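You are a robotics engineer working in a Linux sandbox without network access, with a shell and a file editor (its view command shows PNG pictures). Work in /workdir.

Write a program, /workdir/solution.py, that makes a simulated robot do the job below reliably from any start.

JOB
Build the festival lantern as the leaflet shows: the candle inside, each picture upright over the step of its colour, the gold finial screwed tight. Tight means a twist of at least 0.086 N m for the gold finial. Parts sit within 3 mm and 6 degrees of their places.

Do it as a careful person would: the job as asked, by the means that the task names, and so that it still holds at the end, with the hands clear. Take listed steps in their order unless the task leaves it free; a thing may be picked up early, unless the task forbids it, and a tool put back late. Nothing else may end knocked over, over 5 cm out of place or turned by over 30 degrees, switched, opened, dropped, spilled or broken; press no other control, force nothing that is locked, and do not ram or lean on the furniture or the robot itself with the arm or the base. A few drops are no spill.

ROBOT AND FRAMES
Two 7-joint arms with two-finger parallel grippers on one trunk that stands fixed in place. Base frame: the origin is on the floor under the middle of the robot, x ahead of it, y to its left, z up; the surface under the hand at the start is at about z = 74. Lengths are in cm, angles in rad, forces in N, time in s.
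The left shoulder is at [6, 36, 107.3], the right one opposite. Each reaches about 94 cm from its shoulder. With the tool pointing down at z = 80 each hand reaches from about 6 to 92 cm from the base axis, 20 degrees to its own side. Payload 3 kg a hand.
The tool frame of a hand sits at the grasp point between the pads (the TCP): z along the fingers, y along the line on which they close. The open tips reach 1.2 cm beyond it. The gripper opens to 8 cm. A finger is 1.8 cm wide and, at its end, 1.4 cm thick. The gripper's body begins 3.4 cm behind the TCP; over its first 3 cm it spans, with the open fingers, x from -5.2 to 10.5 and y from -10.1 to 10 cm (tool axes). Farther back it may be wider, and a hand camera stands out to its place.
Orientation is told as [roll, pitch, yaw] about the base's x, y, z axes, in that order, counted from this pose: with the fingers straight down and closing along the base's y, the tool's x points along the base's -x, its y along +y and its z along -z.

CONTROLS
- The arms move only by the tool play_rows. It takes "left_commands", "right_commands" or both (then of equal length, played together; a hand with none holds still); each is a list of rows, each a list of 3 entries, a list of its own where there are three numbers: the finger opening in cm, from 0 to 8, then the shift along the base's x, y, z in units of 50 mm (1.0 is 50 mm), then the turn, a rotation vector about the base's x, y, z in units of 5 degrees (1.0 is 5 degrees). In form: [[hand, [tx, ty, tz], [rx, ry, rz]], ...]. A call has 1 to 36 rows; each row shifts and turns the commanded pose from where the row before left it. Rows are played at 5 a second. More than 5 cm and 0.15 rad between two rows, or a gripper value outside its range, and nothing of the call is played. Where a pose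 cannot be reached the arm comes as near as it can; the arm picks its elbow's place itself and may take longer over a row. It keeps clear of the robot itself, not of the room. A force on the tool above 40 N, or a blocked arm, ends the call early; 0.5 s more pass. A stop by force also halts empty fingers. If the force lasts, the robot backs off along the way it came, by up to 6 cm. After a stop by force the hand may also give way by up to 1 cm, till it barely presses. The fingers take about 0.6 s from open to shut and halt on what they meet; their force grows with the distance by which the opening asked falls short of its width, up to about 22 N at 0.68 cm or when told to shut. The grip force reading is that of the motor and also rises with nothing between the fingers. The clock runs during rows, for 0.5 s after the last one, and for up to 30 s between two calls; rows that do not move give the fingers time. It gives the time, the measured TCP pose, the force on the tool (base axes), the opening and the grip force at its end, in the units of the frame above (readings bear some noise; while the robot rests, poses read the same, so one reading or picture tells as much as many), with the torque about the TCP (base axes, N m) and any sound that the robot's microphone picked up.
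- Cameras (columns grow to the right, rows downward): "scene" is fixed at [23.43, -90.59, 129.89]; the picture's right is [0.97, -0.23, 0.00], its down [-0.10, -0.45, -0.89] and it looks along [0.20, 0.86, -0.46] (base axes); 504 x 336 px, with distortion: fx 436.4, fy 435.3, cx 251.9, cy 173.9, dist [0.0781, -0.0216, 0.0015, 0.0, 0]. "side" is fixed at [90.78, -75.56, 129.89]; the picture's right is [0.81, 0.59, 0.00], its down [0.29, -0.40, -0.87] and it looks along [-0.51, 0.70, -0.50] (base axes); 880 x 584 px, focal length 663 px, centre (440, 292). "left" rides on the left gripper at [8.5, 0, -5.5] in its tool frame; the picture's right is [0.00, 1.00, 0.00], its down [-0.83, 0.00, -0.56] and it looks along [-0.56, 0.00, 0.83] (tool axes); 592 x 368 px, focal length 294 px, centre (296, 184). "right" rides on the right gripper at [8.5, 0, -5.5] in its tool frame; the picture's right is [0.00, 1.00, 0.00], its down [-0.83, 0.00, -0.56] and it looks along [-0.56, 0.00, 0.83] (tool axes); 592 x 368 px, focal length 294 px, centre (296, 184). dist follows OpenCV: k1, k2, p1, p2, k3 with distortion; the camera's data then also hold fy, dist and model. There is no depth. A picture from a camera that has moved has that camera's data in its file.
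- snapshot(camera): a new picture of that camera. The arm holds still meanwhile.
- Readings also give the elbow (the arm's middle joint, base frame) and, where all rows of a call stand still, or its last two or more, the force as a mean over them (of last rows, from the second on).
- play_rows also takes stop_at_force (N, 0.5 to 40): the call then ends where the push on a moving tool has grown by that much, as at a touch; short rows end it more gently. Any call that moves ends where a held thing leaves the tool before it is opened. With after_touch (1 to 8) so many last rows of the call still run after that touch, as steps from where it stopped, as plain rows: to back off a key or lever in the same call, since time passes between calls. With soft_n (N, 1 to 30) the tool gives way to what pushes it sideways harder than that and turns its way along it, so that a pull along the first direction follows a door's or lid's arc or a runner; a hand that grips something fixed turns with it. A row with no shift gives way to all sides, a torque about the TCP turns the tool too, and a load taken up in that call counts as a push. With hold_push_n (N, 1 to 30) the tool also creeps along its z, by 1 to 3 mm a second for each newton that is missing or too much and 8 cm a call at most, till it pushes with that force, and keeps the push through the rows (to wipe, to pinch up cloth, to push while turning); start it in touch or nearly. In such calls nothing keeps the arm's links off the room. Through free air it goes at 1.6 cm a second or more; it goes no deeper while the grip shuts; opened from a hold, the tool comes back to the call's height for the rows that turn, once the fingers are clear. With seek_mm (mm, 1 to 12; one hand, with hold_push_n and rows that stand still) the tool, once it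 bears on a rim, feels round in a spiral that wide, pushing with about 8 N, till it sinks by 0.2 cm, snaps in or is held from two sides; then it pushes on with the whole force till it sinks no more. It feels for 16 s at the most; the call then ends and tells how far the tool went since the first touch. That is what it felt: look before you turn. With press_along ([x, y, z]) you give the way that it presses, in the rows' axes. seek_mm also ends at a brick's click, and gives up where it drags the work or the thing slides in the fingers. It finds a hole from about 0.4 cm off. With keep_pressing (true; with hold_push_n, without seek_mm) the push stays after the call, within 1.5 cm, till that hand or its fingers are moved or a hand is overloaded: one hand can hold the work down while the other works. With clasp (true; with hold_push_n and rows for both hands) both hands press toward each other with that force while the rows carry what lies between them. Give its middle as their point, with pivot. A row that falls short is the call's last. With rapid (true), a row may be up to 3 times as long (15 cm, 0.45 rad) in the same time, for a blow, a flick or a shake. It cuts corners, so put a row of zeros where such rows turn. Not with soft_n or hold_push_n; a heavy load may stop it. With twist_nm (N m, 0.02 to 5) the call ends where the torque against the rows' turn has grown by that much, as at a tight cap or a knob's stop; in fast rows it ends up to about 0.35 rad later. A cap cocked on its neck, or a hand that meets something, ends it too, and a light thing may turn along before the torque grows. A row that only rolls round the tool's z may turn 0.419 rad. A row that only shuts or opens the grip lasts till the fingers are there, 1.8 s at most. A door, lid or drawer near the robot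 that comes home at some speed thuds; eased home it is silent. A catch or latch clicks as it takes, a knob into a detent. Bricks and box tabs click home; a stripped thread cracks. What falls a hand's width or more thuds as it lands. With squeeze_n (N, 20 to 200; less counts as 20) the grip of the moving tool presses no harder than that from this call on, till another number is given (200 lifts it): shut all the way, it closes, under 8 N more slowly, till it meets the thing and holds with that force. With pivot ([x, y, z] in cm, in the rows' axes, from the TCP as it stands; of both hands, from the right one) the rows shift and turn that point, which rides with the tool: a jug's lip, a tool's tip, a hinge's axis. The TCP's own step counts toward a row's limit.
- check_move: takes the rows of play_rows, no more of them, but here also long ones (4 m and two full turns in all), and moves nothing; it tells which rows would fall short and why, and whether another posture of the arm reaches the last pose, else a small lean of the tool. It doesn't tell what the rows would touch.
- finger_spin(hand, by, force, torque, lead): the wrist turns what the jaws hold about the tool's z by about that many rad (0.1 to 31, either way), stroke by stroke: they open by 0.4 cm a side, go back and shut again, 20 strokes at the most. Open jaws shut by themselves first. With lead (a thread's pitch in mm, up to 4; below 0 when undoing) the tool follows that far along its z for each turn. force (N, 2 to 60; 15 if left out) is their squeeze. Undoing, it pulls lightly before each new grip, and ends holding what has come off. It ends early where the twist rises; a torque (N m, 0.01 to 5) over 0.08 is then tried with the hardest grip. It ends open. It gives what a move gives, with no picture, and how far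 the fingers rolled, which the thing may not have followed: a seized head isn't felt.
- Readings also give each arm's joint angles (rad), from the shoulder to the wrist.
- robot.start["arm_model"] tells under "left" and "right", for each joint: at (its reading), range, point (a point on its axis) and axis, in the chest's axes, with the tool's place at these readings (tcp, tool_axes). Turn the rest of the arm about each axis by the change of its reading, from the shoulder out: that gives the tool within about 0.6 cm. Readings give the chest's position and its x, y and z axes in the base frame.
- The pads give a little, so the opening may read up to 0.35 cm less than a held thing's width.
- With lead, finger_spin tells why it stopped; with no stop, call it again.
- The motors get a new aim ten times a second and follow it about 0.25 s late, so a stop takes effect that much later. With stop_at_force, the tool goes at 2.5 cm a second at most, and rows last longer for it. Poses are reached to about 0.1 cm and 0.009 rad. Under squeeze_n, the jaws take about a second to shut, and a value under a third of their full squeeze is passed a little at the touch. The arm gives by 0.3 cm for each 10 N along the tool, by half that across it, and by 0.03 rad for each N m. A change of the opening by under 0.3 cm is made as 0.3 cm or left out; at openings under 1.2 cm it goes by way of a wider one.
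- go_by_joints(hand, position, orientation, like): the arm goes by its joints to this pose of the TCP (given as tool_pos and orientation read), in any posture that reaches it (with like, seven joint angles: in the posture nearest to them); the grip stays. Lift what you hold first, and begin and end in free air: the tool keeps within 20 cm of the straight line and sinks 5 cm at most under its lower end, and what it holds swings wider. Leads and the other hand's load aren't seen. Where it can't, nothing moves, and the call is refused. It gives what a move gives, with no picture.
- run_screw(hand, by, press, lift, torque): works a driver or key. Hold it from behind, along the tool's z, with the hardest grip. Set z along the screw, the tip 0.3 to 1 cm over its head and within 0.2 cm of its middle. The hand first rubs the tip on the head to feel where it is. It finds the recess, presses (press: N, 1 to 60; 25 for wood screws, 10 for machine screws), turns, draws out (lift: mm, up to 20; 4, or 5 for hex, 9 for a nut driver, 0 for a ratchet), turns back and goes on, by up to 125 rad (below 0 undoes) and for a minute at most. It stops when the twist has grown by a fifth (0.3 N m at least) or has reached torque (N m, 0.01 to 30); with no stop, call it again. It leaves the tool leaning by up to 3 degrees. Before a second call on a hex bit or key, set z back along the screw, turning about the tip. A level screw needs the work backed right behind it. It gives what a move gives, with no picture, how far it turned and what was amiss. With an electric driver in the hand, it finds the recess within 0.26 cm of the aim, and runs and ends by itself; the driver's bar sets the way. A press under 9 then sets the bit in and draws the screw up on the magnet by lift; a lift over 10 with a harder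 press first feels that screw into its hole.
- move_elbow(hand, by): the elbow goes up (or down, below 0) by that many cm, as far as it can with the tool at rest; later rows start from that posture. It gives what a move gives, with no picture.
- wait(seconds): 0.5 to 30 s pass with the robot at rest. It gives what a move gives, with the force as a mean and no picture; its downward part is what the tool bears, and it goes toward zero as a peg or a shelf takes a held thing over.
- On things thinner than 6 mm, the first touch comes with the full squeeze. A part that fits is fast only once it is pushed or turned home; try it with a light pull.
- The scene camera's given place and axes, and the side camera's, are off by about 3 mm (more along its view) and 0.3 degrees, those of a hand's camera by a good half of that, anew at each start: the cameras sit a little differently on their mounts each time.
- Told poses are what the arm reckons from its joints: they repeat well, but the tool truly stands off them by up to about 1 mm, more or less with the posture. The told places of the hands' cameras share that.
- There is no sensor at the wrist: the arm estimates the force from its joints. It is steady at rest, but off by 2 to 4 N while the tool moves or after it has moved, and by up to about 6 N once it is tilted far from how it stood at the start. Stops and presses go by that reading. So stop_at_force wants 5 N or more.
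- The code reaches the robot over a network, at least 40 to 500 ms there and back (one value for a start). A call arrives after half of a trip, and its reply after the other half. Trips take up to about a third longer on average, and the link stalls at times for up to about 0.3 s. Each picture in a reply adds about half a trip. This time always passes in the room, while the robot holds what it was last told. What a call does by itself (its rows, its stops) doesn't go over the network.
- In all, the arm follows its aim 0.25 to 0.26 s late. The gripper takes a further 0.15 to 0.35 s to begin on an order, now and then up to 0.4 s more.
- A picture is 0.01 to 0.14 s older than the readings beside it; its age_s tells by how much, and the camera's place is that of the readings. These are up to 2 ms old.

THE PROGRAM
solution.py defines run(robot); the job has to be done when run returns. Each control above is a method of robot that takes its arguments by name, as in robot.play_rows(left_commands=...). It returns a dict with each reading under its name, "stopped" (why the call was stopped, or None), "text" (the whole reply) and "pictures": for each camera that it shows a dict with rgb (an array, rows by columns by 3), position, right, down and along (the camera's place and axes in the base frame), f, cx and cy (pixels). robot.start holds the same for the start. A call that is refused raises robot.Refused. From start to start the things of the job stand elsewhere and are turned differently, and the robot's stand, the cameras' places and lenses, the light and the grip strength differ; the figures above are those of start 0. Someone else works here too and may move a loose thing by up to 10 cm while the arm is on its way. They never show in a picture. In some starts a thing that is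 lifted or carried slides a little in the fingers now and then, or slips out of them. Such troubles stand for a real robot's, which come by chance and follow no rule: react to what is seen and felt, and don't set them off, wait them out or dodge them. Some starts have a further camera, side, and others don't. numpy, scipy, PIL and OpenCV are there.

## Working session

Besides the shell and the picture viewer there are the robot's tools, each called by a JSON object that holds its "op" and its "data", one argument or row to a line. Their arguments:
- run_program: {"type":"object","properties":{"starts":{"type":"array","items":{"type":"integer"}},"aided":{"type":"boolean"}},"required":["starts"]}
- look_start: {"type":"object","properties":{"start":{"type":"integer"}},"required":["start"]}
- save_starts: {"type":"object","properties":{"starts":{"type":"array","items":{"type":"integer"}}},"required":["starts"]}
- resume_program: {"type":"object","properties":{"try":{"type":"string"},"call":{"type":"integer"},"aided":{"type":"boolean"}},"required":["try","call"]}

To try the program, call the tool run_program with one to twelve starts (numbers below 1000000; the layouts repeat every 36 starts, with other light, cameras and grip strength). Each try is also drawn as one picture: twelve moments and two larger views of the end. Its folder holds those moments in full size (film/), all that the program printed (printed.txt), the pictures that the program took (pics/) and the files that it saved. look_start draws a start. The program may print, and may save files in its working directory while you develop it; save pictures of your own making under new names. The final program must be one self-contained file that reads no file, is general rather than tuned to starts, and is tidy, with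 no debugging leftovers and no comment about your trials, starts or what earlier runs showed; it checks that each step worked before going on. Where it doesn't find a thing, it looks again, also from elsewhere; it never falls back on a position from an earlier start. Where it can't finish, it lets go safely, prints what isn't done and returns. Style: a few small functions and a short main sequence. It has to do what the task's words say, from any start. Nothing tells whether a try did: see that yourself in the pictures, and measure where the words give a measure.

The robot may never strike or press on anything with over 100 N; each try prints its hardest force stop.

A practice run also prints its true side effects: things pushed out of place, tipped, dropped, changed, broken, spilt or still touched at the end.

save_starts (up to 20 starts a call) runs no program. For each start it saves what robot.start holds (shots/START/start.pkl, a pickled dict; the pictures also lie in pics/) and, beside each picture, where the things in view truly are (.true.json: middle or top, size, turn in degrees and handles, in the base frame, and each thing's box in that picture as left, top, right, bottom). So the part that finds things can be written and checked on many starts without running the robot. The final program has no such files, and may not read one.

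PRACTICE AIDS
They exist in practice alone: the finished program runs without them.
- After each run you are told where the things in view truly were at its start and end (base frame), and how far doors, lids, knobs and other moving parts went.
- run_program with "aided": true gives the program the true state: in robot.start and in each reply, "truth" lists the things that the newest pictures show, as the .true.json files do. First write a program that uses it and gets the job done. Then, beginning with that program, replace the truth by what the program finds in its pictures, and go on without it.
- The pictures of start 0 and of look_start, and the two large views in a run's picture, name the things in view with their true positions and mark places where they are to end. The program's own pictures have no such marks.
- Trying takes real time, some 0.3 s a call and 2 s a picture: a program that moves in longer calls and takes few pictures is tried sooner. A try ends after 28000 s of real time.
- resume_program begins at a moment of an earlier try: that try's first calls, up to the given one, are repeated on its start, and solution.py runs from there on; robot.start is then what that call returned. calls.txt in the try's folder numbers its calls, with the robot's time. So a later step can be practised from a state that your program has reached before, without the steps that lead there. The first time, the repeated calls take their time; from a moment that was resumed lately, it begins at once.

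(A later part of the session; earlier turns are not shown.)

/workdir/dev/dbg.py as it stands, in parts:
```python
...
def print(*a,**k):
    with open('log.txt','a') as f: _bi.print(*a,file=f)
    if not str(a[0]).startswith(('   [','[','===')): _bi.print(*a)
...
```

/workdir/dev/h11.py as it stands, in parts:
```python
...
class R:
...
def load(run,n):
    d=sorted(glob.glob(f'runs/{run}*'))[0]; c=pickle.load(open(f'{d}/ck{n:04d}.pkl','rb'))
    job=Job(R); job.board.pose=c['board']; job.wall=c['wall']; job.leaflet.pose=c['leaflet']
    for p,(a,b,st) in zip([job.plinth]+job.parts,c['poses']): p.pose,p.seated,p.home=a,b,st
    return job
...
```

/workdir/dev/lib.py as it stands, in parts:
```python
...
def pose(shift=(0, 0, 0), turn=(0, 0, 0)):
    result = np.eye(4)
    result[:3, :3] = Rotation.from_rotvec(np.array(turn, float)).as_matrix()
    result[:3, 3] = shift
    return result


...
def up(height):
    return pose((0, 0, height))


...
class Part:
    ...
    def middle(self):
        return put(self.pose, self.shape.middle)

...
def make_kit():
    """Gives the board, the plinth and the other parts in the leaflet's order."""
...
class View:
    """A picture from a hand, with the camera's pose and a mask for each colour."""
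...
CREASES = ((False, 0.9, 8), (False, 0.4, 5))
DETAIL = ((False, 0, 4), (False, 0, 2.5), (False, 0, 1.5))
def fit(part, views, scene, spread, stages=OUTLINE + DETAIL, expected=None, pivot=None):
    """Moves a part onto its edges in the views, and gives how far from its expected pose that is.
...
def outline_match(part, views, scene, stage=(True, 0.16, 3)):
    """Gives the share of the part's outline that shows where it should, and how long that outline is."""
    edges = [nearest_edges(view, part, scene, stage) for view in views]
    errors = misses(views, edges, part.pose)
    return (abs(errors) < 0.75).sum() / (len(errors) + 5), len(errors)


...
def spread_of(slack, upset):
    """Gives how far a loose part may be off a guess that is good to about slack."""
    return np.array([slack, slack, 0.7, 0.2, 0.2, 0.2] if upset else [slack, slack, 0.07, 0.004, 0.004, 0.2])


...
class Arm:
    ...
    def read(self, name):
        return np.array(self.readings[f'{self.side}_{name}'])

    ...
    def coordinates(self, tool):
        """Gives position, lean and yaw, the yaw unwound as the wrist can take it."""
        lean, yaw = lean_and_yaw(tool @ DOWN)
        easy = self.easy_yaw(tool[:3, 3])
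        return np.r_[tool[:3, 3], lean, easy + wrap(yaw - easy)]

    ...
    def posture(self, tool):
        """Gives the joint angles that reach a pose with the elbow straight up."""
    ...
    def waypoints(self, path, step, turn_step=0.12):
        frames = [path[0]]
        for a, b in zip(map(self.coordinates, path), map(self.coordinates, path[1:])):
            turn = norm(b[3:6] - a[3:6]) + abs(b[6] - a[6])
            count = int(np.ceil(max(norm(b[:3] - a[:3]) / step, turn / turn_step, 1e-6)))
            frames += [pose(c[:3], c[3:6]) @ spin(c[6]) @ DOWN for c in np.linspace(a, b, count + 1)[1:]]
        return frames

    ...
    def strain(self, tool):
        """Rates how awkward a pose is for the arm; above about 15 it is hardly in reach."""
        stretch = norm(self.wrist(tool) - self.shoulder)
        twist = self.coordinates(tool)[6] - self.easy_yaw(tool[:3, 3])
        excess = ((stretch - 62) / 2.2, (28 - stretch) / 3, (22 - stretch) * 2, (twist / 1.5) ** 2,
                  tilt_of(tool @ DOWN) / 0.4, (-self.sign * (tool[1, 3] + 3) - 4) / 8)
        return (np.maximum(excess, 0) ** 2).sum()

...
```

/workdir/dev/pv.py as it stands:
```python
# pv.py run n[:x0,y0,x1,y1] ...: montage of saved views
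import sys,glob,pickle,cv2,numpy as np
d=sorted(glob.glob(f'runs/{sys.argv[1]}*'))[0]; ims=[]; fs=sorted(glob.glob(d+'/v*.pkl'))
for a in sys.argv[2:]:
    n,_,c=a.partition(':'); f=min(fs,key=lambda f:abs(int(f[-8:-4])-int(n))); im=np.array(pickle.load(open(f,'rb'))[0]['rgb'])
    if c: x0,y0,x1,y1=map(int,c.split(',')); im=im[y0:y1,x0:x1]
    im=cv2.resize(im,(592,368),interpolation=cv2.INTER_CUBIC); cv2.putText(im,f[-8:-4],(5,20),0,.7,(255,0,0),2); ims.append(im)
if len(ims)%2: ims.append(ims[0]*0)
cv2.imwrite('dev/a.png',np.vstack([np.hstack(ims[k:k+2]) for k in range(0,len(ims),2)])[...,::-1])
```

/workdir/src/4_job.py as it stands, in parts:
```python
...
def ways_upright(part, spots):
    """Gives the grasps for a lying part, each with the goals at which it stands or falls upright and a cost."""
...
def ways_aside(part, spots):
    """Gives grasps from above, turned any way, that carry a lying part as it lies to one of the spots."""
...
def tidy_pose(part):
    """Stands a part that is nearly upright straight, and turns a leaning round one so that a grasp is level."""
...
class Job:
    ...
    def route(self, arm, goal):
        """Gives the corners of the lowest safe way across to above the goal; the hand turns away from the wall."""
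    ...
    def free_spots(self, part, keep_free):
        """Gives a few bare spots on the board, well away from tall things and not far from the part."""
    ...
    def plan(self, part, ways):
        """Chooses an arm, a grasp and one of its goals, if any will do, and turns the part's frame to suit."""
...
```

```bash
cd /workdir && cat > dev/h13.py <<'E'
from h11 import *
R.check_move=staticmethod(lambda **k:{'text':''})
job=load('071_start78',377); job.park=lambda but=None:None
sh=pickle.load(open('runs/071_start78/shots.pkl','rb')); f=job.parts[12]
f.pose=[e for e in sh[384] if e['name']=='finial'][-1]['after']; tidy_pose(f)
sp=job.free_spots(f); arm,grasp,goal=job.plan(f,ways_upright(f,sp)+ways_aside(f,sp))
take,give=f.pose@grasp,goal@grasp
print(arm.side,job.wall,arm.coordinates(take),arm.coordinates(give))
arm.tool=lambda:up(2)@take
leg=job.route(arm,up(2.5)@give)
pickle.dump((leg,up(2.5)@give),open('dev/leg.pkl','wb'))
for t in arm.waypoints([up(2)@take,*leg,up(2.5)@give],3)[::2]:
    print(arm.coordinates(t),arm.posture(t),round(arm.strain(t),1))
E
python dev/h13.py; ls runs/071_start78/film
```

```text
00_0s.png
01_64s.png
02_97s.png
03_128s.png
04_183s.png
05_266s.png
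06_368s.png
07_533s.png
08_759s.png
09_892s.png
10_1047s.png
11_1210s.pngTraceback (most recent call last):
  File "/workdir/dev/h13.py", line 6, in <module>
    sp=job.free_spots(f); arm,grasp,goal=job.plan(f,ways_upright(f,sp)+ways_aside(f,sp))
TypeError: Job.free_spots() missing 1 required positional argument: 'keep_free'
```

```bash
cd /workdir && sed -i 's/job.free_spots(f)/job.free_spots(f,())/' dev/h13.py && python dev/h13.py; python - <<'E'
import cv2,numpy as np
ims=[cv2.imread(f'/workdir/runs/071_start78/film/{n}') for n in('08_759s.png','09_892s.png')]
cv2.imwrite('/workdir/dev/a.png',np.hstack(ims))
E
```

```text
left 61.94647167029049 [23.24  0.64 76.08  0.03 -0.8   0.   -3.1 ] [51.97 31.03 77.16 -0.37 -0.21  0.   -1.05]
[23.24  0.64 78.08  0.03 -0.8   0.   -3.1 ] [ 1.33  0.34 -0.    2.6  -1.57  0.78 -0.29] 4.4
[23.24  0.64 82.62  0.03 -0.8   0.   -3.1 ] [ 1.33  0.18  0.    2.66 -1.47  0.78 -0.43] 4.4
[23.24  0.64 87.16  0.03 -0.8   0.   -3.1 ] [ 1.34  0.02  0.    2.71 -1.36  0.8  -0.58] 4.4
[24.43  1.9  87.16  0.01 -0.78  0.   -3.02] [ 1.27 -0.01  0.    2.75 -1.42  0.75 -0.49] 4.4
[26.83  4.43 87.16 -0.02 -0.73  0.   -2.85] [ 1.12 -0.06  0.    2.8  -1.54  0.63 -0.31] 5.4
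[29.22  6.97 87.16 -0.05 -0.68  0.   -2.68] [ 0.96 -0.1   0.    2.83 -1.69  0.51 -0.13] 6.9
[31.62  9.5  87.16 -0.09 -0.63  0.   -2.5 ] [ 0.79 -0.11  0.    2.83 -1.86  0.39  0.07] 12.5
[34.01 12.03 87.16 -0.12 -0.58  0.   -2.33] [ 0.63 -0.09  0.    2.8  -2.04  0.26  0.29] 18.6
[36.41 14.56 87.16 -0.15 -0.53  0.   -2.16] [ 0.5  -0.05 -0.    2.74 -2.26  0.14  0.57] 17.4
[38.8  17.1  87.16 -0.19 -0.48  0.   -1.99] [ 0.68  0.04  0.    3.03  0.35 -0.45 -1.67] 10.4
[41.2  19.63 87.16 -0.22 -0.43  0.   -1.82] [ 0.4   0.03 -0.    3.01 -0.09 -0.38 -1.33] 5.3
[43.59 22.16 87.16 -0.26 -0.39  0.   -1.65] [ 0.54  0.04 -0.    2.65  2.04  0.02 -3.15] 3.3
[45.99 24.69 87.16 -0.29 -0.34  0.   -1.48] [ 0.43  0.03  0.    2.69  1.62  0.12 -2.64] 1.7
[48.38 27.23 87.16 -0.32 -0.29  0.   -1.3 ] [ 0.29  0.05  0.    2.67  1.34  0.23 -2.31] 1.2
[50.78 29.76 87.16 -0.36 -0.24  0.   -1.13] [ 0.17  0.08  0.    2.61  1.15  0.34 -2.04] 1.1
[51.97 31.03 87.16 -0.37 -0.21  0.   -1.05] [ 0.11  0.11  0.    2.57  1.07  0.39 -1.92] 1.2
[51.97 31.03 82.16 -0.37 -0.21  0.   -1.05] [ 0.13  0.26  0.    2.51  1.29  0.35 -2.14] 1.2
```

```bash
cd /workdir && for f in $(grep -l "blocked" runs/0*/log.txt); do echo $f; grep -B6 -A3 "blocked" $f | grep -v "fit \|search" | cut -c1-220; done; echo; grep -h "cross .* short" runs/0[67]*/log.txt | grep -v 071_start78 | awk '{print $3,$5,$6,$8}' | sort -k2 -n -r | awk '$2<20' | head -5; grep -c "cross .* short" runs/0[67]*/log.txt | grep -v ":0"
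```

```text
runs/030_start3/log.txt
=== checkpoint 270 survey
[272] plan yellow panel: left take [ 31.2 -21.6  83.8] lean 1 yaw -188 strain 3.5 give [42.9 -6.  86.7] lean 0 yaw -90 strain 0.0
[276] install SETBACK the yellow panel is not where it was
Setback: the yellow panel is not where it was.
   [282] STOP stopped in row 8 (left hand): the arm was blocked; the commanded pose is now the measured  [([-1.0, -1.7, -0.1], [48.36, 37.13, 116.97])] None
[282] survey SETBACK the left arm was stopped on its way
Setback: the left arm was stopped on its way.
--
=== checkpoint 291 survey
[293] plan yellow panel: left take [ 31.6 -21.3  83.5] lean 0 yaw -180 strain 3.2 give [42.9 -6.  86.6] lean 0 yaw -90 strain 0.0
   [294] STOP stopped in row 6 (left hand): the arm was blocked; the commanded pose is now the measured  [([2.5, -1.3, -0.1], [46.03, 31.82, 117.09])] None
[294] install SETBACK the left arm was stopped on its way
Setback: the left arm was stopped on its way.
--
=== checkpoint 303 survey
[305] plan yellow panel: left take [ 31.2 -21.6  83.8] lean 1 yaw -188 strain 3.5 give [42.9 -6.  86.7] lean 0 yaw -90 strain 0.0
[309] install SETBACK the yellow panel is not where it was
Setback: the yellow panel is not where it was.
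   [315] STOP stopped in row 7 (left hand): the arm was blocked (forearm on something outside); the comm [([2.0, -2.3, -0.4], [49.87, 32.18, 116.71])] None
[315] survey SETBACK the left arm was stopped on its way
Setback: the left arm was stopped on its way.
   [320] STOP stopped in row 8 (left hand): the arm was blocked (forearm on something outside); the comm [([0.3, -1.9, -1.0], [48.26, 37.26, 116.88])] None
[320] survey SETBACK the left arm was stopped on its way
Setback: the left arm was stopped on its way.
runs/033_start0/log.txt
[119] lower left 0.06 f [-1.2 -1.   2.4] posts [0, 0, 0, 0]
[122] check_seated post [-0.033  0.16   0.052  0.006 -0.006  0.002]
=== checkpoint 122 post
[123] plan post: left take [33.5 26.4 87.2] lean 1 yaw -90 strain 6.2 give [53.5 -1.1 88.5] lean 0 yaw -90 strain 0.0
   [124] STOP stopped in row 13 (left hand): the arm was blocked (forearm on something outside); the com [([0.2, -0.5, 1.2], [29.42, 22.45, 96.02])] None
[124] install SETBACK the left arm was stopped on its way
Setback: the left arm was stopped on its way.
   [125] STOP stopped in row 2 (left hand): the arm was blocked (forearm on something outside); the comm [([-0.7, 1.1, 0.6], [29.29, 21.4, 97.06])] None
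[125] survey SETBACK the left arm was stopped on its way
Setback: the left arm was stopped on its way.
   [126] STOP stopped in row 3 (left hand): the arm was blocked; the commanded pose is now the measured  [([-0.6, -0.7, 0.3], [29.3, 21.33, 99.3])] None
[126] survey SETBACK the left arm was stopped on its way
Setback: the left arm was stopped on its way.
   [127] STOP stopped in row 2 (left hand): the arm was blocked (upper arm on something outside); the co [([-0.4, -0.9, -0.1], [29.29, 21.48, 99.51])] None
[127] survey SETBACK the left arm was stopped on its way
Setback: the left arm was stopped on its way.
   [128] STOP stopped in row 2 (left hand): the arm was blocked; the commanded pose is now the measured  [([-1.0, -1.5, 0.1], [29.35, 21.47, 101.01])] None
[128] survey SETBACK the left arm was stopped on its way
Setback: the left arm was stopped on its way.
   [129] STOP stopped in row 2 (left hand): the arm was blocked (upper arm on something outside); the co [([-0.1, -0.6, 0.4], [29.3, 21.58, 101.14])] None
[129] survey SETBACK the left arm was stopped on its way
Setback: the left arm was stopped on its way.
   [130] STOP stopped in row 3 (left hand): the arm was blocked; the commanded pose is now the measured  [([-1.3, -0.7, 0.4], [29.32, 21.58, 103.8])] None
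[130] survey SETBACK the left arm was stopped on its way
Setback: the left arm was stopped on its way.
   [131] STOP stopped in row 2 (left hand): the arm was blocked (upper arm on something outside); the co [([-1.4, -0.4, 1.4], [29.25, 21.6, 104.5])] None
[131] survey SETBACK the left arm was stopped on its way
Setback: the left arm was stopped on its way.
   [132] STOP stopped in row 2 (left hand): the arm was blocked; the commanded pose is now the measured  [([-1.5, -1.7, -1.2], [29.33, 21.58, 105.35])] None
[132] survey SETBACK the left arm was stopped on its way
Setback: the left arm was stopped on its way.
   [133] STOP stopped in row 2 (left hand): the arm was blocked (upper arm on something outside); the co [([-1.3, -0.2, 0.2], [29.31, 21.76, 105.93])] None
Setback: the left arm was stopped on its way.
tight False cpu 138
runs/033_start30/log.txt
[129] line_up off [ 0.009 -0.055  1.571 -0.001 -0.    -0.005] f [ 2.4 -3.4  0.6]
[130] lower left 0.05 f [ 0.6 -1.7  3.3] posts [0, 0, 0, 0]
[133] check_seated post [-0.014 -0.078  0.095  0.005 -0.006 -0.016]
=== checkpoint 133 post
   [134] STOP stopped in row 24 (left hand): the arm was blocked (forearm on something outside); the com [([0.8, -2.3, -1.5], [48.91, 35.67, 116.88])] None
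[134] plan SETBACK the left arm was stopped on its way
[134] install SETBACK the left arm was stopped on its way
Setback: the left arm was stopped on its way.
   [139] STOP stopped in row 18 (left hand): the arm was blocked (forearm on something outside); the com [([0.1, -1.6, -2.1], [49.33, 36.36, 116.93])] None
[139] survey SETBACK the left arm was stopped on its way
Setback: the left arm was stopped on its way.
   [145] move_elbow left [0.02, 42.1, 138.8] t: 263.6 | left_tool_pos: [47.93, 38.0, 116.99] | left_orientation: [0.002
runs/033_start33/log.txt
[74] lower left 0.00 f [-0.9  0.9  3.2] posts [0, 0, 0, 1]
[77] check_seated post [ 0.005  0.099 -0.053  0.008  0.001 -0.002]
=== checkpoint 77 post
[78] plan post: left take [34.  19.3 86.7] lean 0 yaw -90 strain 1.9 give [53.7 -2.5 88.6] lean 0 yaw -91 strain 0.0
   [79] STOP stopped in row 13 (left hand): the arm was blocked (upper arm on something outside); the c [([-1.1, -0.5, -0.8], [27.87, 18.61, 95.81])] None
[79] install SETBACK the left arm was stopped on its way
Setback: the left arm was stopped on its way.
   [80] STOP stopped in row 2 (left hand): the arm was blocked; the commanded pose is now the measured  [([-0.4, 0.2, 0.1], [27.79, 18.61, 95.96])] None
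[80] survey SETBACK the left arm was stopped on its way
Setback: the left arm was stopped on its way.
   [81] STOP stopped in row 2 (left hand): the arm was blocked; the commanded pose is now the measured  [([0.3, 0.3, 0.3], [27.66, 18.73, 95.9])] None
[81] survey SETBACK the left arm was stopped on its way
Setback: the left arm was stopped on its way.
   [82] STOP stopped in row 2 (left hand): the arm was blocked; the commanded pose is now the measured  [([-0.2, -0.2, 0.9], [27.58, 18.93, 95.72])] None
[82] survey SETBACK the left arm was stopped on its way
Setback: the left arm was stopped on its way.
   [83] STOP stopped in row 2 (left hand): the arm was blocked; the commanded pose is now the measured  [([0.0, -0.3, 0.9], [27.46, 19.05, 95.63])] None
[83] survey SETBACK the left arm was stopped on its way
Setback: the left arm was stopped on its way.
   [84] STOP stopped in row 2 (left hand): the arm was blocked (upper arm on something outside); the co [([0.7, 0.3, -0.7], [27.47, 19.17, 95.58])] None
[84] survey SETBACK the left arm was stopped on its way
Setback: the left arm was stopped on its way.
   [85] STOP stopped in row 2 (left hand): the arm was blocked (upper arm on something outside); the co [([-0.4, 0.3, 0.2], [27.49, 19.2, 95.68])] None
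[85] survey SETBACK the left arm was stopped on its way
Setback: the left arm was stopped on its way.
   [86] STOP stopped in row 2 (left hand): the arm was blocked; the commanded pose is now the measured  [([-0.3, 0.4, -0.2], [27.46, 19.32, 95.77])] None
[86] survey SETBACK the left arm was stopped on its way
Setback: the left arm was stopped on its way.
   [87] STOP stopped in row 2 (left hand): the arm was blocked; the commanded pose is now the measured  [([0.6, -0.1, 0.1], [27.37, 19.47, 95.79])] None
[87] survey SETBACK the left arm was stopped on its way
Setback: the left arm was stopped on its way.
   [88] STOP stopped in row 2 (left hand): the arm was blocked (upper arm on something outside); the co [([-0.9, -0.7, 0.4], [27.33, 19.61, 95.66])] None
[88] survey SETBACK the left arm was stopped on its way
Setback: the left arm was stopped on its way.
   [89] STOP stopped in row 2 (left hand): the arm was blocked (upper arm on something outside); the co [([0.2, 0.8, 0.7], [27.33, 19.7, 95.69])] None
Setback: the left arm was stopped on its way.
tight False cpu 56
runs/033_start6/log.txt
[110] lower left -0.03 f [1.2 0.  2.3] posts [0, 0, 0, 0]
[113] check_seated post [ 0.044 -0.028  0.076  0.001  0.008  0.016]
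=== checkpoint 113 post
[114] plan post: left take [33.4 30.3 86.2] lean 2 yaw -91 strain 7.6 give [42.5  5.6 88.6] lean 0 yaw -75 strain 0.0
   [115] STOP stopped in row 10 (left hand): the arm was blocked (forearm on something outside); the com [([1.4, -0.8, 0.1], [29.93, 28.2, 95.94])] None
[115] install SETBACK the left arm was stopped on its way
Setback: the left arm was stopped on its way.
   [116] STOP stopped in row 2 (left hand): the arm was blocked (forearm on something outside); the comm [([0.8, -0.8, -0.7], [29.91, 28.37, 95.76])] None
[116] survey SETBACK the left arm was stopped on its way
Setback: the left arm was stopped on its way.
   [117] STOP stopped in row 2 (left hand): the arm was blocked (forearm on something outside); the comm [([0.1, -0.9, 0.5], [29.86, 28.44, 96.4])] None
[117] survey SETBACK the left arm was stopped on its way
Setback: the left arm was stopped on its way.
   [118] STOP stopped in row 2 (left hand): the arm was blocked (forearm on something outside); the comm [([0.7, 0.2, -0.1], [29.77, 28.76, 96.67])] None
[118] survey SETBACK the left arm was stopped on its way
Setback: the left arm was stopped on its way.
   [119] STOP stopped in row 3 (left hand): the arm was blocked (forearm on something outside); the comm [([-0.4, -0.3, 0.2], [29.82, 28.77, 101.34])] None
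[119] survey SETBACK the left arm was stopped on its way
Setback: the left arm was stopped on its way.
   [120] STOP stopped in row 2 (left hand): the arm was blocked (forearm on something outside); the comm [([1.9, 0.0, -1.2], [29.83, 28.76, 102.22])] None
[120] survey SETBACK the left arm was stopped on its way
Setback: the left arm was stopped on its way.
   [122] move_elbow left [-4.2, 44.69, 137.1] t: 224.3 | left_tool_pos: [38.64, 26.45, 111.33] | left_orientation: [0.00
--
=== checkpoint 130 survey
[132] plan post: left take [33.4 30.3 86.3] lean 6 yaw -91 strain 6.8 give [42.6  5.7 88.7] lean 7 yaw -75 strain 0.1
   [133] STOP stopped in row 21 (left hand): the arm was blocked (forearm on something outside); the com [([-0.4, -1.0, -0.3], [26.67, 29.93, 101.58])] None
[133] install SETBACK the left arm was stopped on its way
Setback: the left arm was stopped on its way.
runs/048_start2/log.txt
[275] lower left 0.64 f [2.5 1.7 2.8] posts [0, 0, 0, 0]
   [278] STOP stopped in row 10 (left hand): the force on the tool changed by as much as was asked; the  [([1.6, 0.2, 2.9], [48.72, -27.45, 83.52])] None
[278] lower left 0.62 f [1.6 0.2 2.9] posts [0, 0, 0, 0]
[281] lower left -0.16 f [2.1 0.1 0.3] posts [0, 0, 0, 0]
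[283] set_down done
=== checkpoint 283 shifted orange panel
   [284] STOP stopped in row 24 (left hand): the arm was blocked (forearm on something outside); the com [([-0.9, 1.6, -0.6], [48.33, 24.7, 116.62])] None
   [285] swing left [-0.9, 37.69, 139.19] moved 0.05
[285] inspect SETBACK the left arm was stopped on its way
[285] install SETBACK the left arm was stopped on its way
runs/052_start33/log.txt
[1545] pick gap 0.29 force 39.1
   [1546] STOP stopped in row 29 (left hand): the held thing left the tool; the commanded pose is now the [([-3.5, -0.9, 0.8], [34.14, -23.28, 87.75])] None
[1546] set_down SETBACK the yellow panel left the fingers
[1546] retrieve SETBACK the yellow panel left the fingers
[1546] install SETBACK the yellow panel left the fingers
Setback: the yellow panel left the fingers.
   [1547] STOP stopped in row 21 (left hand): the arm was blocked (forearm on something outside); the com [([-2.0, -1.2, 1.5], [34.96, 10.73, 111.17])] None
   [1548] swing left [0.61, 40.91, 139.12] moved 0.03
[1548] survey SETBACK the left arm was stopped on its way
Setback: the left arm was stopped on its way.
runs/071_start78/log.txt
[400] lift gap 3.3
[400] pick gap 3.3 force 34.3
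   [401] STOP stopped in row 29 (left hand): the arm was blocked (forearm on something outside); the com [([-1.3, 0.4, -1.7], [49.79, 28.74, 87.12])] None
   [402] swing left [16.11, 33.69, 138.3] moved 0.07
[402] set_down SETBACK the left arm was stopped on its way
[402] retrieve SETBACK the left arm was stopped on its way

right 4.58 0.08 -0.9
right 4.51 0.08 -0.9
right 4.49 0.08 -1.0
right 4.46 0.08 -1.0
right 4.42 0.08 -1.2
runs/069_start62/log.txt:1
runs/069_start69/log.txt:3
runs/070_start60/log.txt:1
runs/071_start78/log.txt:58
```

```bash
cd /workdir && grep -v "fit \|checkpoint" runs/071_start83/log.txt | awk '/left the fingers/{f=1} f' | grep -i "post\|setback" | cut -c1-170 | head -70
```

```text
[57] line_up SETBACK the post left the fingers
[57] install SETBACK the post left the fingers
Setback: the post left the fingers.
   [67] search post 1.32 at [38.665 36.113 81.381] tilt 0.2 yaw -1.3
   [67] search post 1.44 at [82.063 42.244 78.875] tilt 53.4 yaw 2.4
   [67] search post 1.33 at [38.599 30.062 81.373] tilt 0.2 yaw -1.2
   [67] search post 1.41 at [38.602 24.153 81.357] tilt 0.3 yaw -0.7
   [72] search post 1.51 at [38.65  36.093 81.377] tilt 0.1 yaw -1.0
[72] inspect post at [38.65  36.093 81.377] tilt 0 slope 90 board [47.375  9.53  75.2    0.     0.    -0.011]
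[73] plan post: left take [38.7 36.1 86.7] lean 0 yaw -91 strain 2.0 give [59.5  7.4 88.7] lean 0 yaw -93 strain 0.0
   [78] search post 1.50 at [38.683 36.061 81.402] tilt 0.1 yaw -90.8
[93] lower left -0.08 f [ 0.2 -0.9  1.4] posts []
[96] check_seated post [ 0.026 -0.006 -0.095  0.003  0.004  0.007]
   [100] search post 0.14 at [77.071 30.723 81.362] tilt 0.1 yaw 41.1
[100] inspect SETBACK the post is not where it was
[100] install SETBACK the post is not where it was
Setback: the post is not where it was.
   [109] search post 1.07 at [47.478 27.305 82.723] tilt 0.2 yaw -0.8
   [109] search post 1.46 at [38.644 30.126 81.384] tilt 0.1 yaw 90.0
   [109] search post 1.53 at [38.558 24.145 81.379] tilt 0.1 yaw 89.5
[111] plan post: left take [38.7 30.1 86.7] lean 0 yaw -90 strain 1.5 give [49.5  7.8 88.6] lean 0 yaw -93 strain 0.0
   [115] search post 1.50 at [38.624 30.046 81.406] tilt 0.1 yaw -90.8
[128] lower left -0.05 f [ 1.9 -1.1  1.5] posts []
[131] check_seated post [-0.037 -0.063 -0.03  -0.003  0.004  0.   ]
[132] plan post: left take [47.5 27.3 88. ] lean 0 yaw -91 strain 0.0 give [49.1 -2.2 88.6] lean 0 yaw -93 strain 0.0
   [136] search post 0.74 at [46.812 22.171 79.745] tilt 54.2 yaw 176.7
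[136] install SETBACK the post is not where it was
Setback: the post is not where it was.
   [145] search post 0.63 at [86.469 31.687 79.47 ] tilt 49.3 yaw -83.1
   [145] search post 1.48 at [38.565 24.108 81.382] tilt 0.1 yaw 88.8
   [155] search post 1.46 at [82.454 42.985 78.024] tilt 57.0 yaw 7.8
   [155] search post 1.53 at [38.619 24.154 81.365] tilt 0.3 yaw 89.1
   [160] search post 0.04 at [77.736 31.573 82.283] tilt 27.8 yaw 7.9
[160] inspect SETBACK the post is not where it was
[160] install SETBACK the post is not where it was
Setback: the post is not where it was.
   [169] search post 1.07 at [47.491 27.32  82.787] tilt 0.3 yaw -0.3
   [169] search post 1.57 at [38.597 24.178 81.454] tilt 0.1 yaw 89.2
[171] plan post: left take [38.6 24.2 86.8] lean 0 yaw -91 strain 0.5 give [59.  -2.6 88.6] lean 0 yaw -93 strain 0.0
   [175] search post 1.58 at [38.578 24.064 81.376] tilt 0.1 yaw -90.5
[192] lower left -0.01 f [-0.5  0.7  3.2] posts []
[195] check_seated post [-0.005  0.063 -0.019 -0.     0.003 -0.002]
[196] plan post: left take [47.5 27.3 88.1] lean 0 yaw -90 strain 0.0 give [49.  -2.2 88.6] lean 0 yaw -93 strain 0.0
   [200] search post 0.78 at [46.899 22.09  79.462] tilt 55.4 yaw 177.5
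[200] install SETBACK the post is not where it was
Setback: the post is not where it was.
   [209] search post 0.64 at [84.57  31.067 81.196] tilt 49.4 yaw -95.5
   [220] search post 1.50 at [82.113 42.414 78.644] tilt 53.7 yaw -0.4
   [225] search post 0.08 at [77.997 30.95  81.829] tilt 32.0 yaw 15.4
[225] inspect SETBACK the post is not where it was
[225] install SETBACK the post is not where it was
Setback: the post is not where it was.
   [234] search post 1.07 at [47.477 27.312 82.751] tilt 0.3 yaw -0.8
[236] plan post: left take [47.5 27.3 88.1] lean 7 yaw -91 strain 0.1 give [49.  -2.1 88.7] lean 7 yaw -93 strain 0.1
   [240] search post 0.69 at [47.5   27.179 82.644] tilt 0.2 yaw -90.8
[240] install SETBACK the post is not where it was
Setback: the post is not where it was.
   [249] search post 0.72 at [83.749 31.125 81.796] tilt 46.7 yaw -101.0
   [259] search post 1.52 at [82.203 42.461 78.523] tilt 54.4 yaw 1.5
   [264] search post 0.17 at [78.289 30.298 81.205] tilt 29.9 yaw 39.8
[264] inspect SETBACK the post is not where it was
[264] install SETBACK the post is not where it was
Setback: the post is not where it was.
   [273] search post 1.09 at [47.484 27.313 82.765] tilt 0.2 yaw -0.7
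[275] plan post: left take [47.5 27.3 88.2] lean 7 yaw -91 strain 0.1 give [49.  -2.1 88.7] lean 8 yaw -93 strain 0.1
   [280] search post 0.97 at [47.516 27.201 82.663] tilt 0.3 yaw -90.8
[297] lower left 0.03 f [0.3 0.3 2.1] posts []
[300] check_seated post [-0.068  0.041  0.041  0.005 -0.004  0.002]
[322] find_grooves posts []
[325] lower left -0.05 f [1.2 0.1 3.7] posts []
```

```bash
cd /workdir && python dev/pv.py 071_start83 60 62 134 136 238 280
```

```text
(no output)
```

View /workdir/dev/a.png

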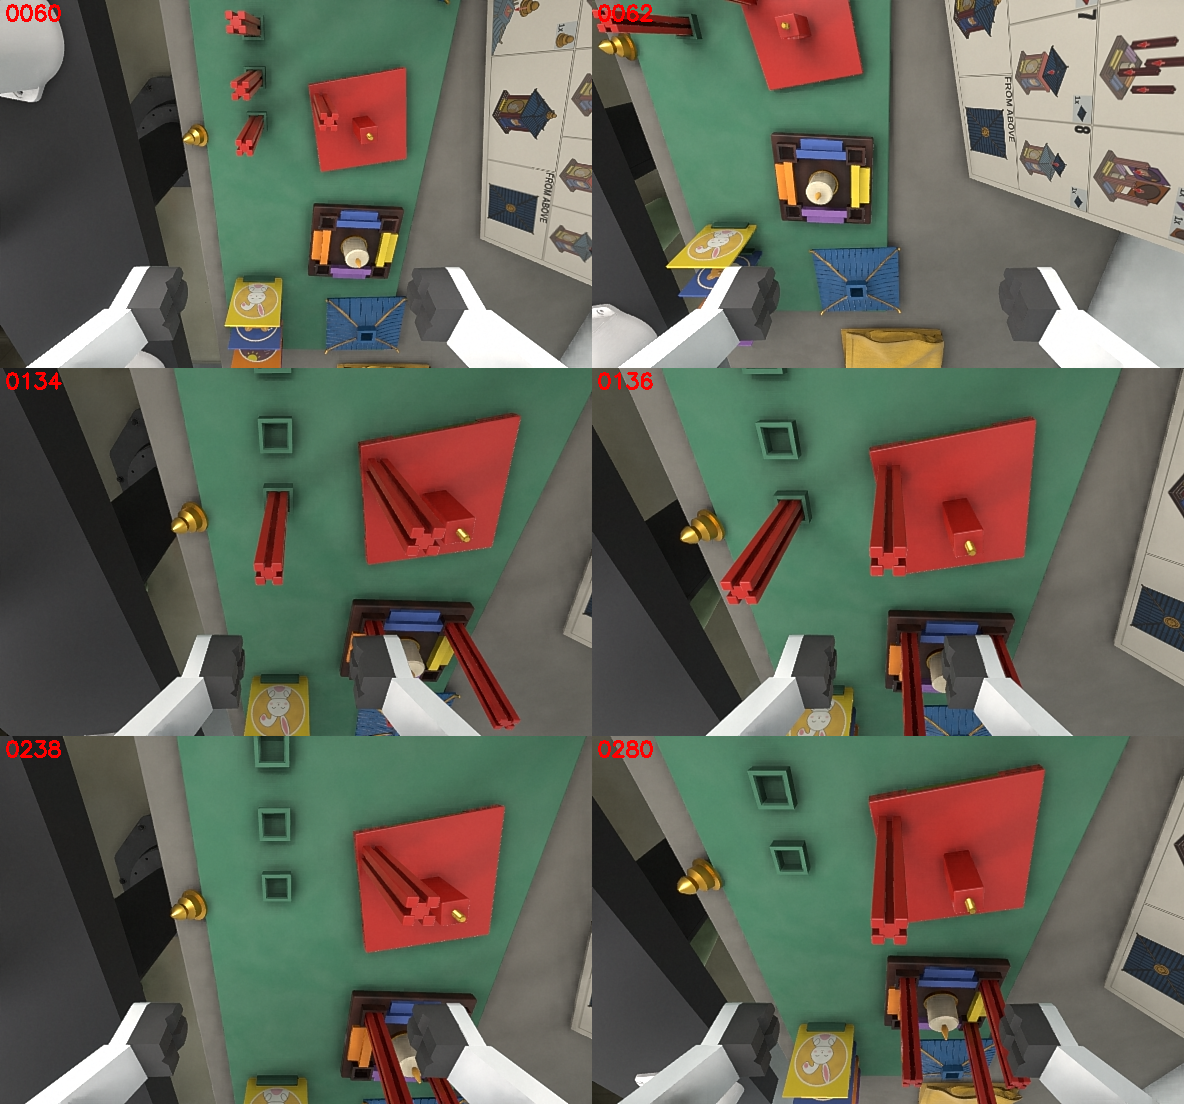

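```bash
cd /workdir && cat > dev/h14.py <<'E'
from h11 import *
import re
for d in sorted(glob.glob('runs/0[4-7]*')):
    try: log=open(d+'/log.txt').read(); sh=pickle.load(open(d+'/shots.pkl','rb'))
    except Exception: continue
    ns=sorted({int(n) for n,w in re.findall(r'\[(\d+)\] \w+ SETBACK the (.*) is not where it was',log) if w!='lantern'})
    for n in ns[:7]:
        if n not in sh: continue
        e=sh[n][-1]; b,pl,parts=make_kit(); al=[pl]+parts
        for p,q in zip(al,e['poses']): p.pose=q
        part=al[e['i']]; scene=[p for p in al if p.pose is not None]
        try: views=[View(*pickle.load(open(f'{d}/v{k:04d}.pkl','rb')),c) for k,c in zip(e['views'],e['corr'])]
        except Exception: continue
        if e['before'] is None: continue
        part.pose=e['before']; s=fit(part,views,scene,spread_of(0.3,True)/ (1,1,2,4,4,2),CREASES+DETAIL)
        print(d[5:],n,part.name,part.middle(),f'{s:.1f}','edge %.2f/%d'%outline_match(part,views,scene,(False,0,1)),'col %.2f/%d'%outline_match(part,views,scene))
E
timeout 550 python dev/h14.py; for r in 071_start76 071_start77; do grep -B7 -m1 "SETBACK a post" runs/$r/log.txt | cut -c1-170; done
```

```text
043_start49 28 candle [30.82 25.26 77.97] 0.9 edge 0.44/530 col 0.50/302
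047_start80 382 finial [47.64  5.46 76.73] 0.4 edge 0.37/484 col 0.42/211
048_start13 280 orange panel [ 43.09 -18.04  97.87] 3.4 edge 0.23/258 col 0.00/202
048_start29 997 yellow panel [ 25.93 -10.44  75.35] 2.9 edge 0.06/226 col 0.00/202
048_start4 374 blue panel [ 45.14 -22.45  95.22] 0.8 edge 0.32/258 col 0.00/198
050_start8 208 purple panel [ 36.2  -18.41  75.65] 4.4 edge 0.17/278 col 0.00/202
052_start2 399 blue panel [57.56 -8.7  96.78] 0.6 edge 0.20/232 col 0.01/182
052_start33 232 orange panel [ 43.82 -34.63  76.32] 2.7 edge 0.06/193 col 0.00/167
052_start33 961 post [47.21  6.   79.41] 1.0 edge 0.24/327 col 0.12/159
052_start33 1245 post [53.39 -5.69 79.56] 2.2 edge 0.21/144 col 0.27/86
052_start33 1279 post [50.11  0.32 80.41] 2.0 edge 0.17/281 col 0.05/35
058_start20 21 candle [26.25 15.49 77.76] 0.9 edge 0.41/531 col 0.49/302
060_start32 384 top frame [47.7  -0.74 91.73] 1.9 edge 0.18/361 col 0.08/183
069_start61 20 candle [ 47.42 -11.89  77.8 ] 0.4 edge 0.41/528 col 0.49/302
071_start83 100 post [82.08 42.36 78.94] 1.9 edge 0.16/384 col 0.00/171
071_start83 136 post [47.52 27.19 82.69] 0.5 edge 0.84/280 col 0.85/43
071_start83 160 post [82.78 42.64 77.73] 2.3 edge 0.20/414 col 0.00/171
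071_start83 200 post [47.52 27.21 82.72] 0.5 edge 0.84/280 col 0.83/41
071_start83 225 post [82.26 42.45 78.77] 1.1 edge 0.19/414 col 0.00/172
071_start83 240 post [47.53 27.15 82.62] 0.7 edge 0.88/280 col 0.80/30
071_start83 264 post [82.45 42.55 78.22] 1.3 edge 0.16/414 col 0.00/168
   [231] fit post d=[ 0.026 -0.007 -0.026  0.004 -0.008 -0.042] out=0.80/54 det=0.82/152
   [231] fit post d=[-0.018  0.017  0.001  0.     0.001 -0.013] out=0.62/71 det=0.92/179
   [233] fit lantern d=[-0.011 -0.025 -0.022 -0.002  0.     0.001] out=0.81/653 det=0.75/1281
   [233] fit post d=[0.004 0.034 0.003 0.004 0.002 0.028] out=0.67/56 det=0.87/67
   [233] fit post d=[ 0.048 -0.029  0.    -0.    -0.004 -0.011] out=0.82/77 det=0.91/117
   [235] fit lantern d=[-0.014  0.032 -0.022 -0.    -0.    -0.001] out=0.80/657 det=0.74/1266
   [235] fit post d=[-0.054 -0.033 -0.    -0.004  0.009 -0.03 ] out=0.33/41 det=0.87/70
[235] line_up SETBACK a post is out of its place
[181] pick gap 0.3 force 32.5
   [183] fit orange panel (held) d=[-0.092 -0.016  0.01   0.001  0.006 -0.007] out=0.71/43 det=0.94/53
   [183] fit lantern d=[ 0.07   0.089  0.003  0.002 -0.005 -0.   ] out=0.84/695 det=0.71/1605
   [183] fit post d=[-0.031  0.026  0.056  0.003 -0.009  0.004] out=0.67/65 det=0.73/184
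   [183] fit post d=[ 0.002 -0.003  0.008 -0.003  0.001 -0.057] out=0.79/70 det=0.82/180
   [185] fit lantern d=[ 0.04   0.016 -0.017  0.001 -0.002  0.001] out=0.82/661 det=0.77/1401
   [185] fit post d=[ 0.036  0.012 -0.001  0.003 -0.     0.057] out=0.32/58 det=0.73/88
[185] line_up SETBACK a post is out of its place
```

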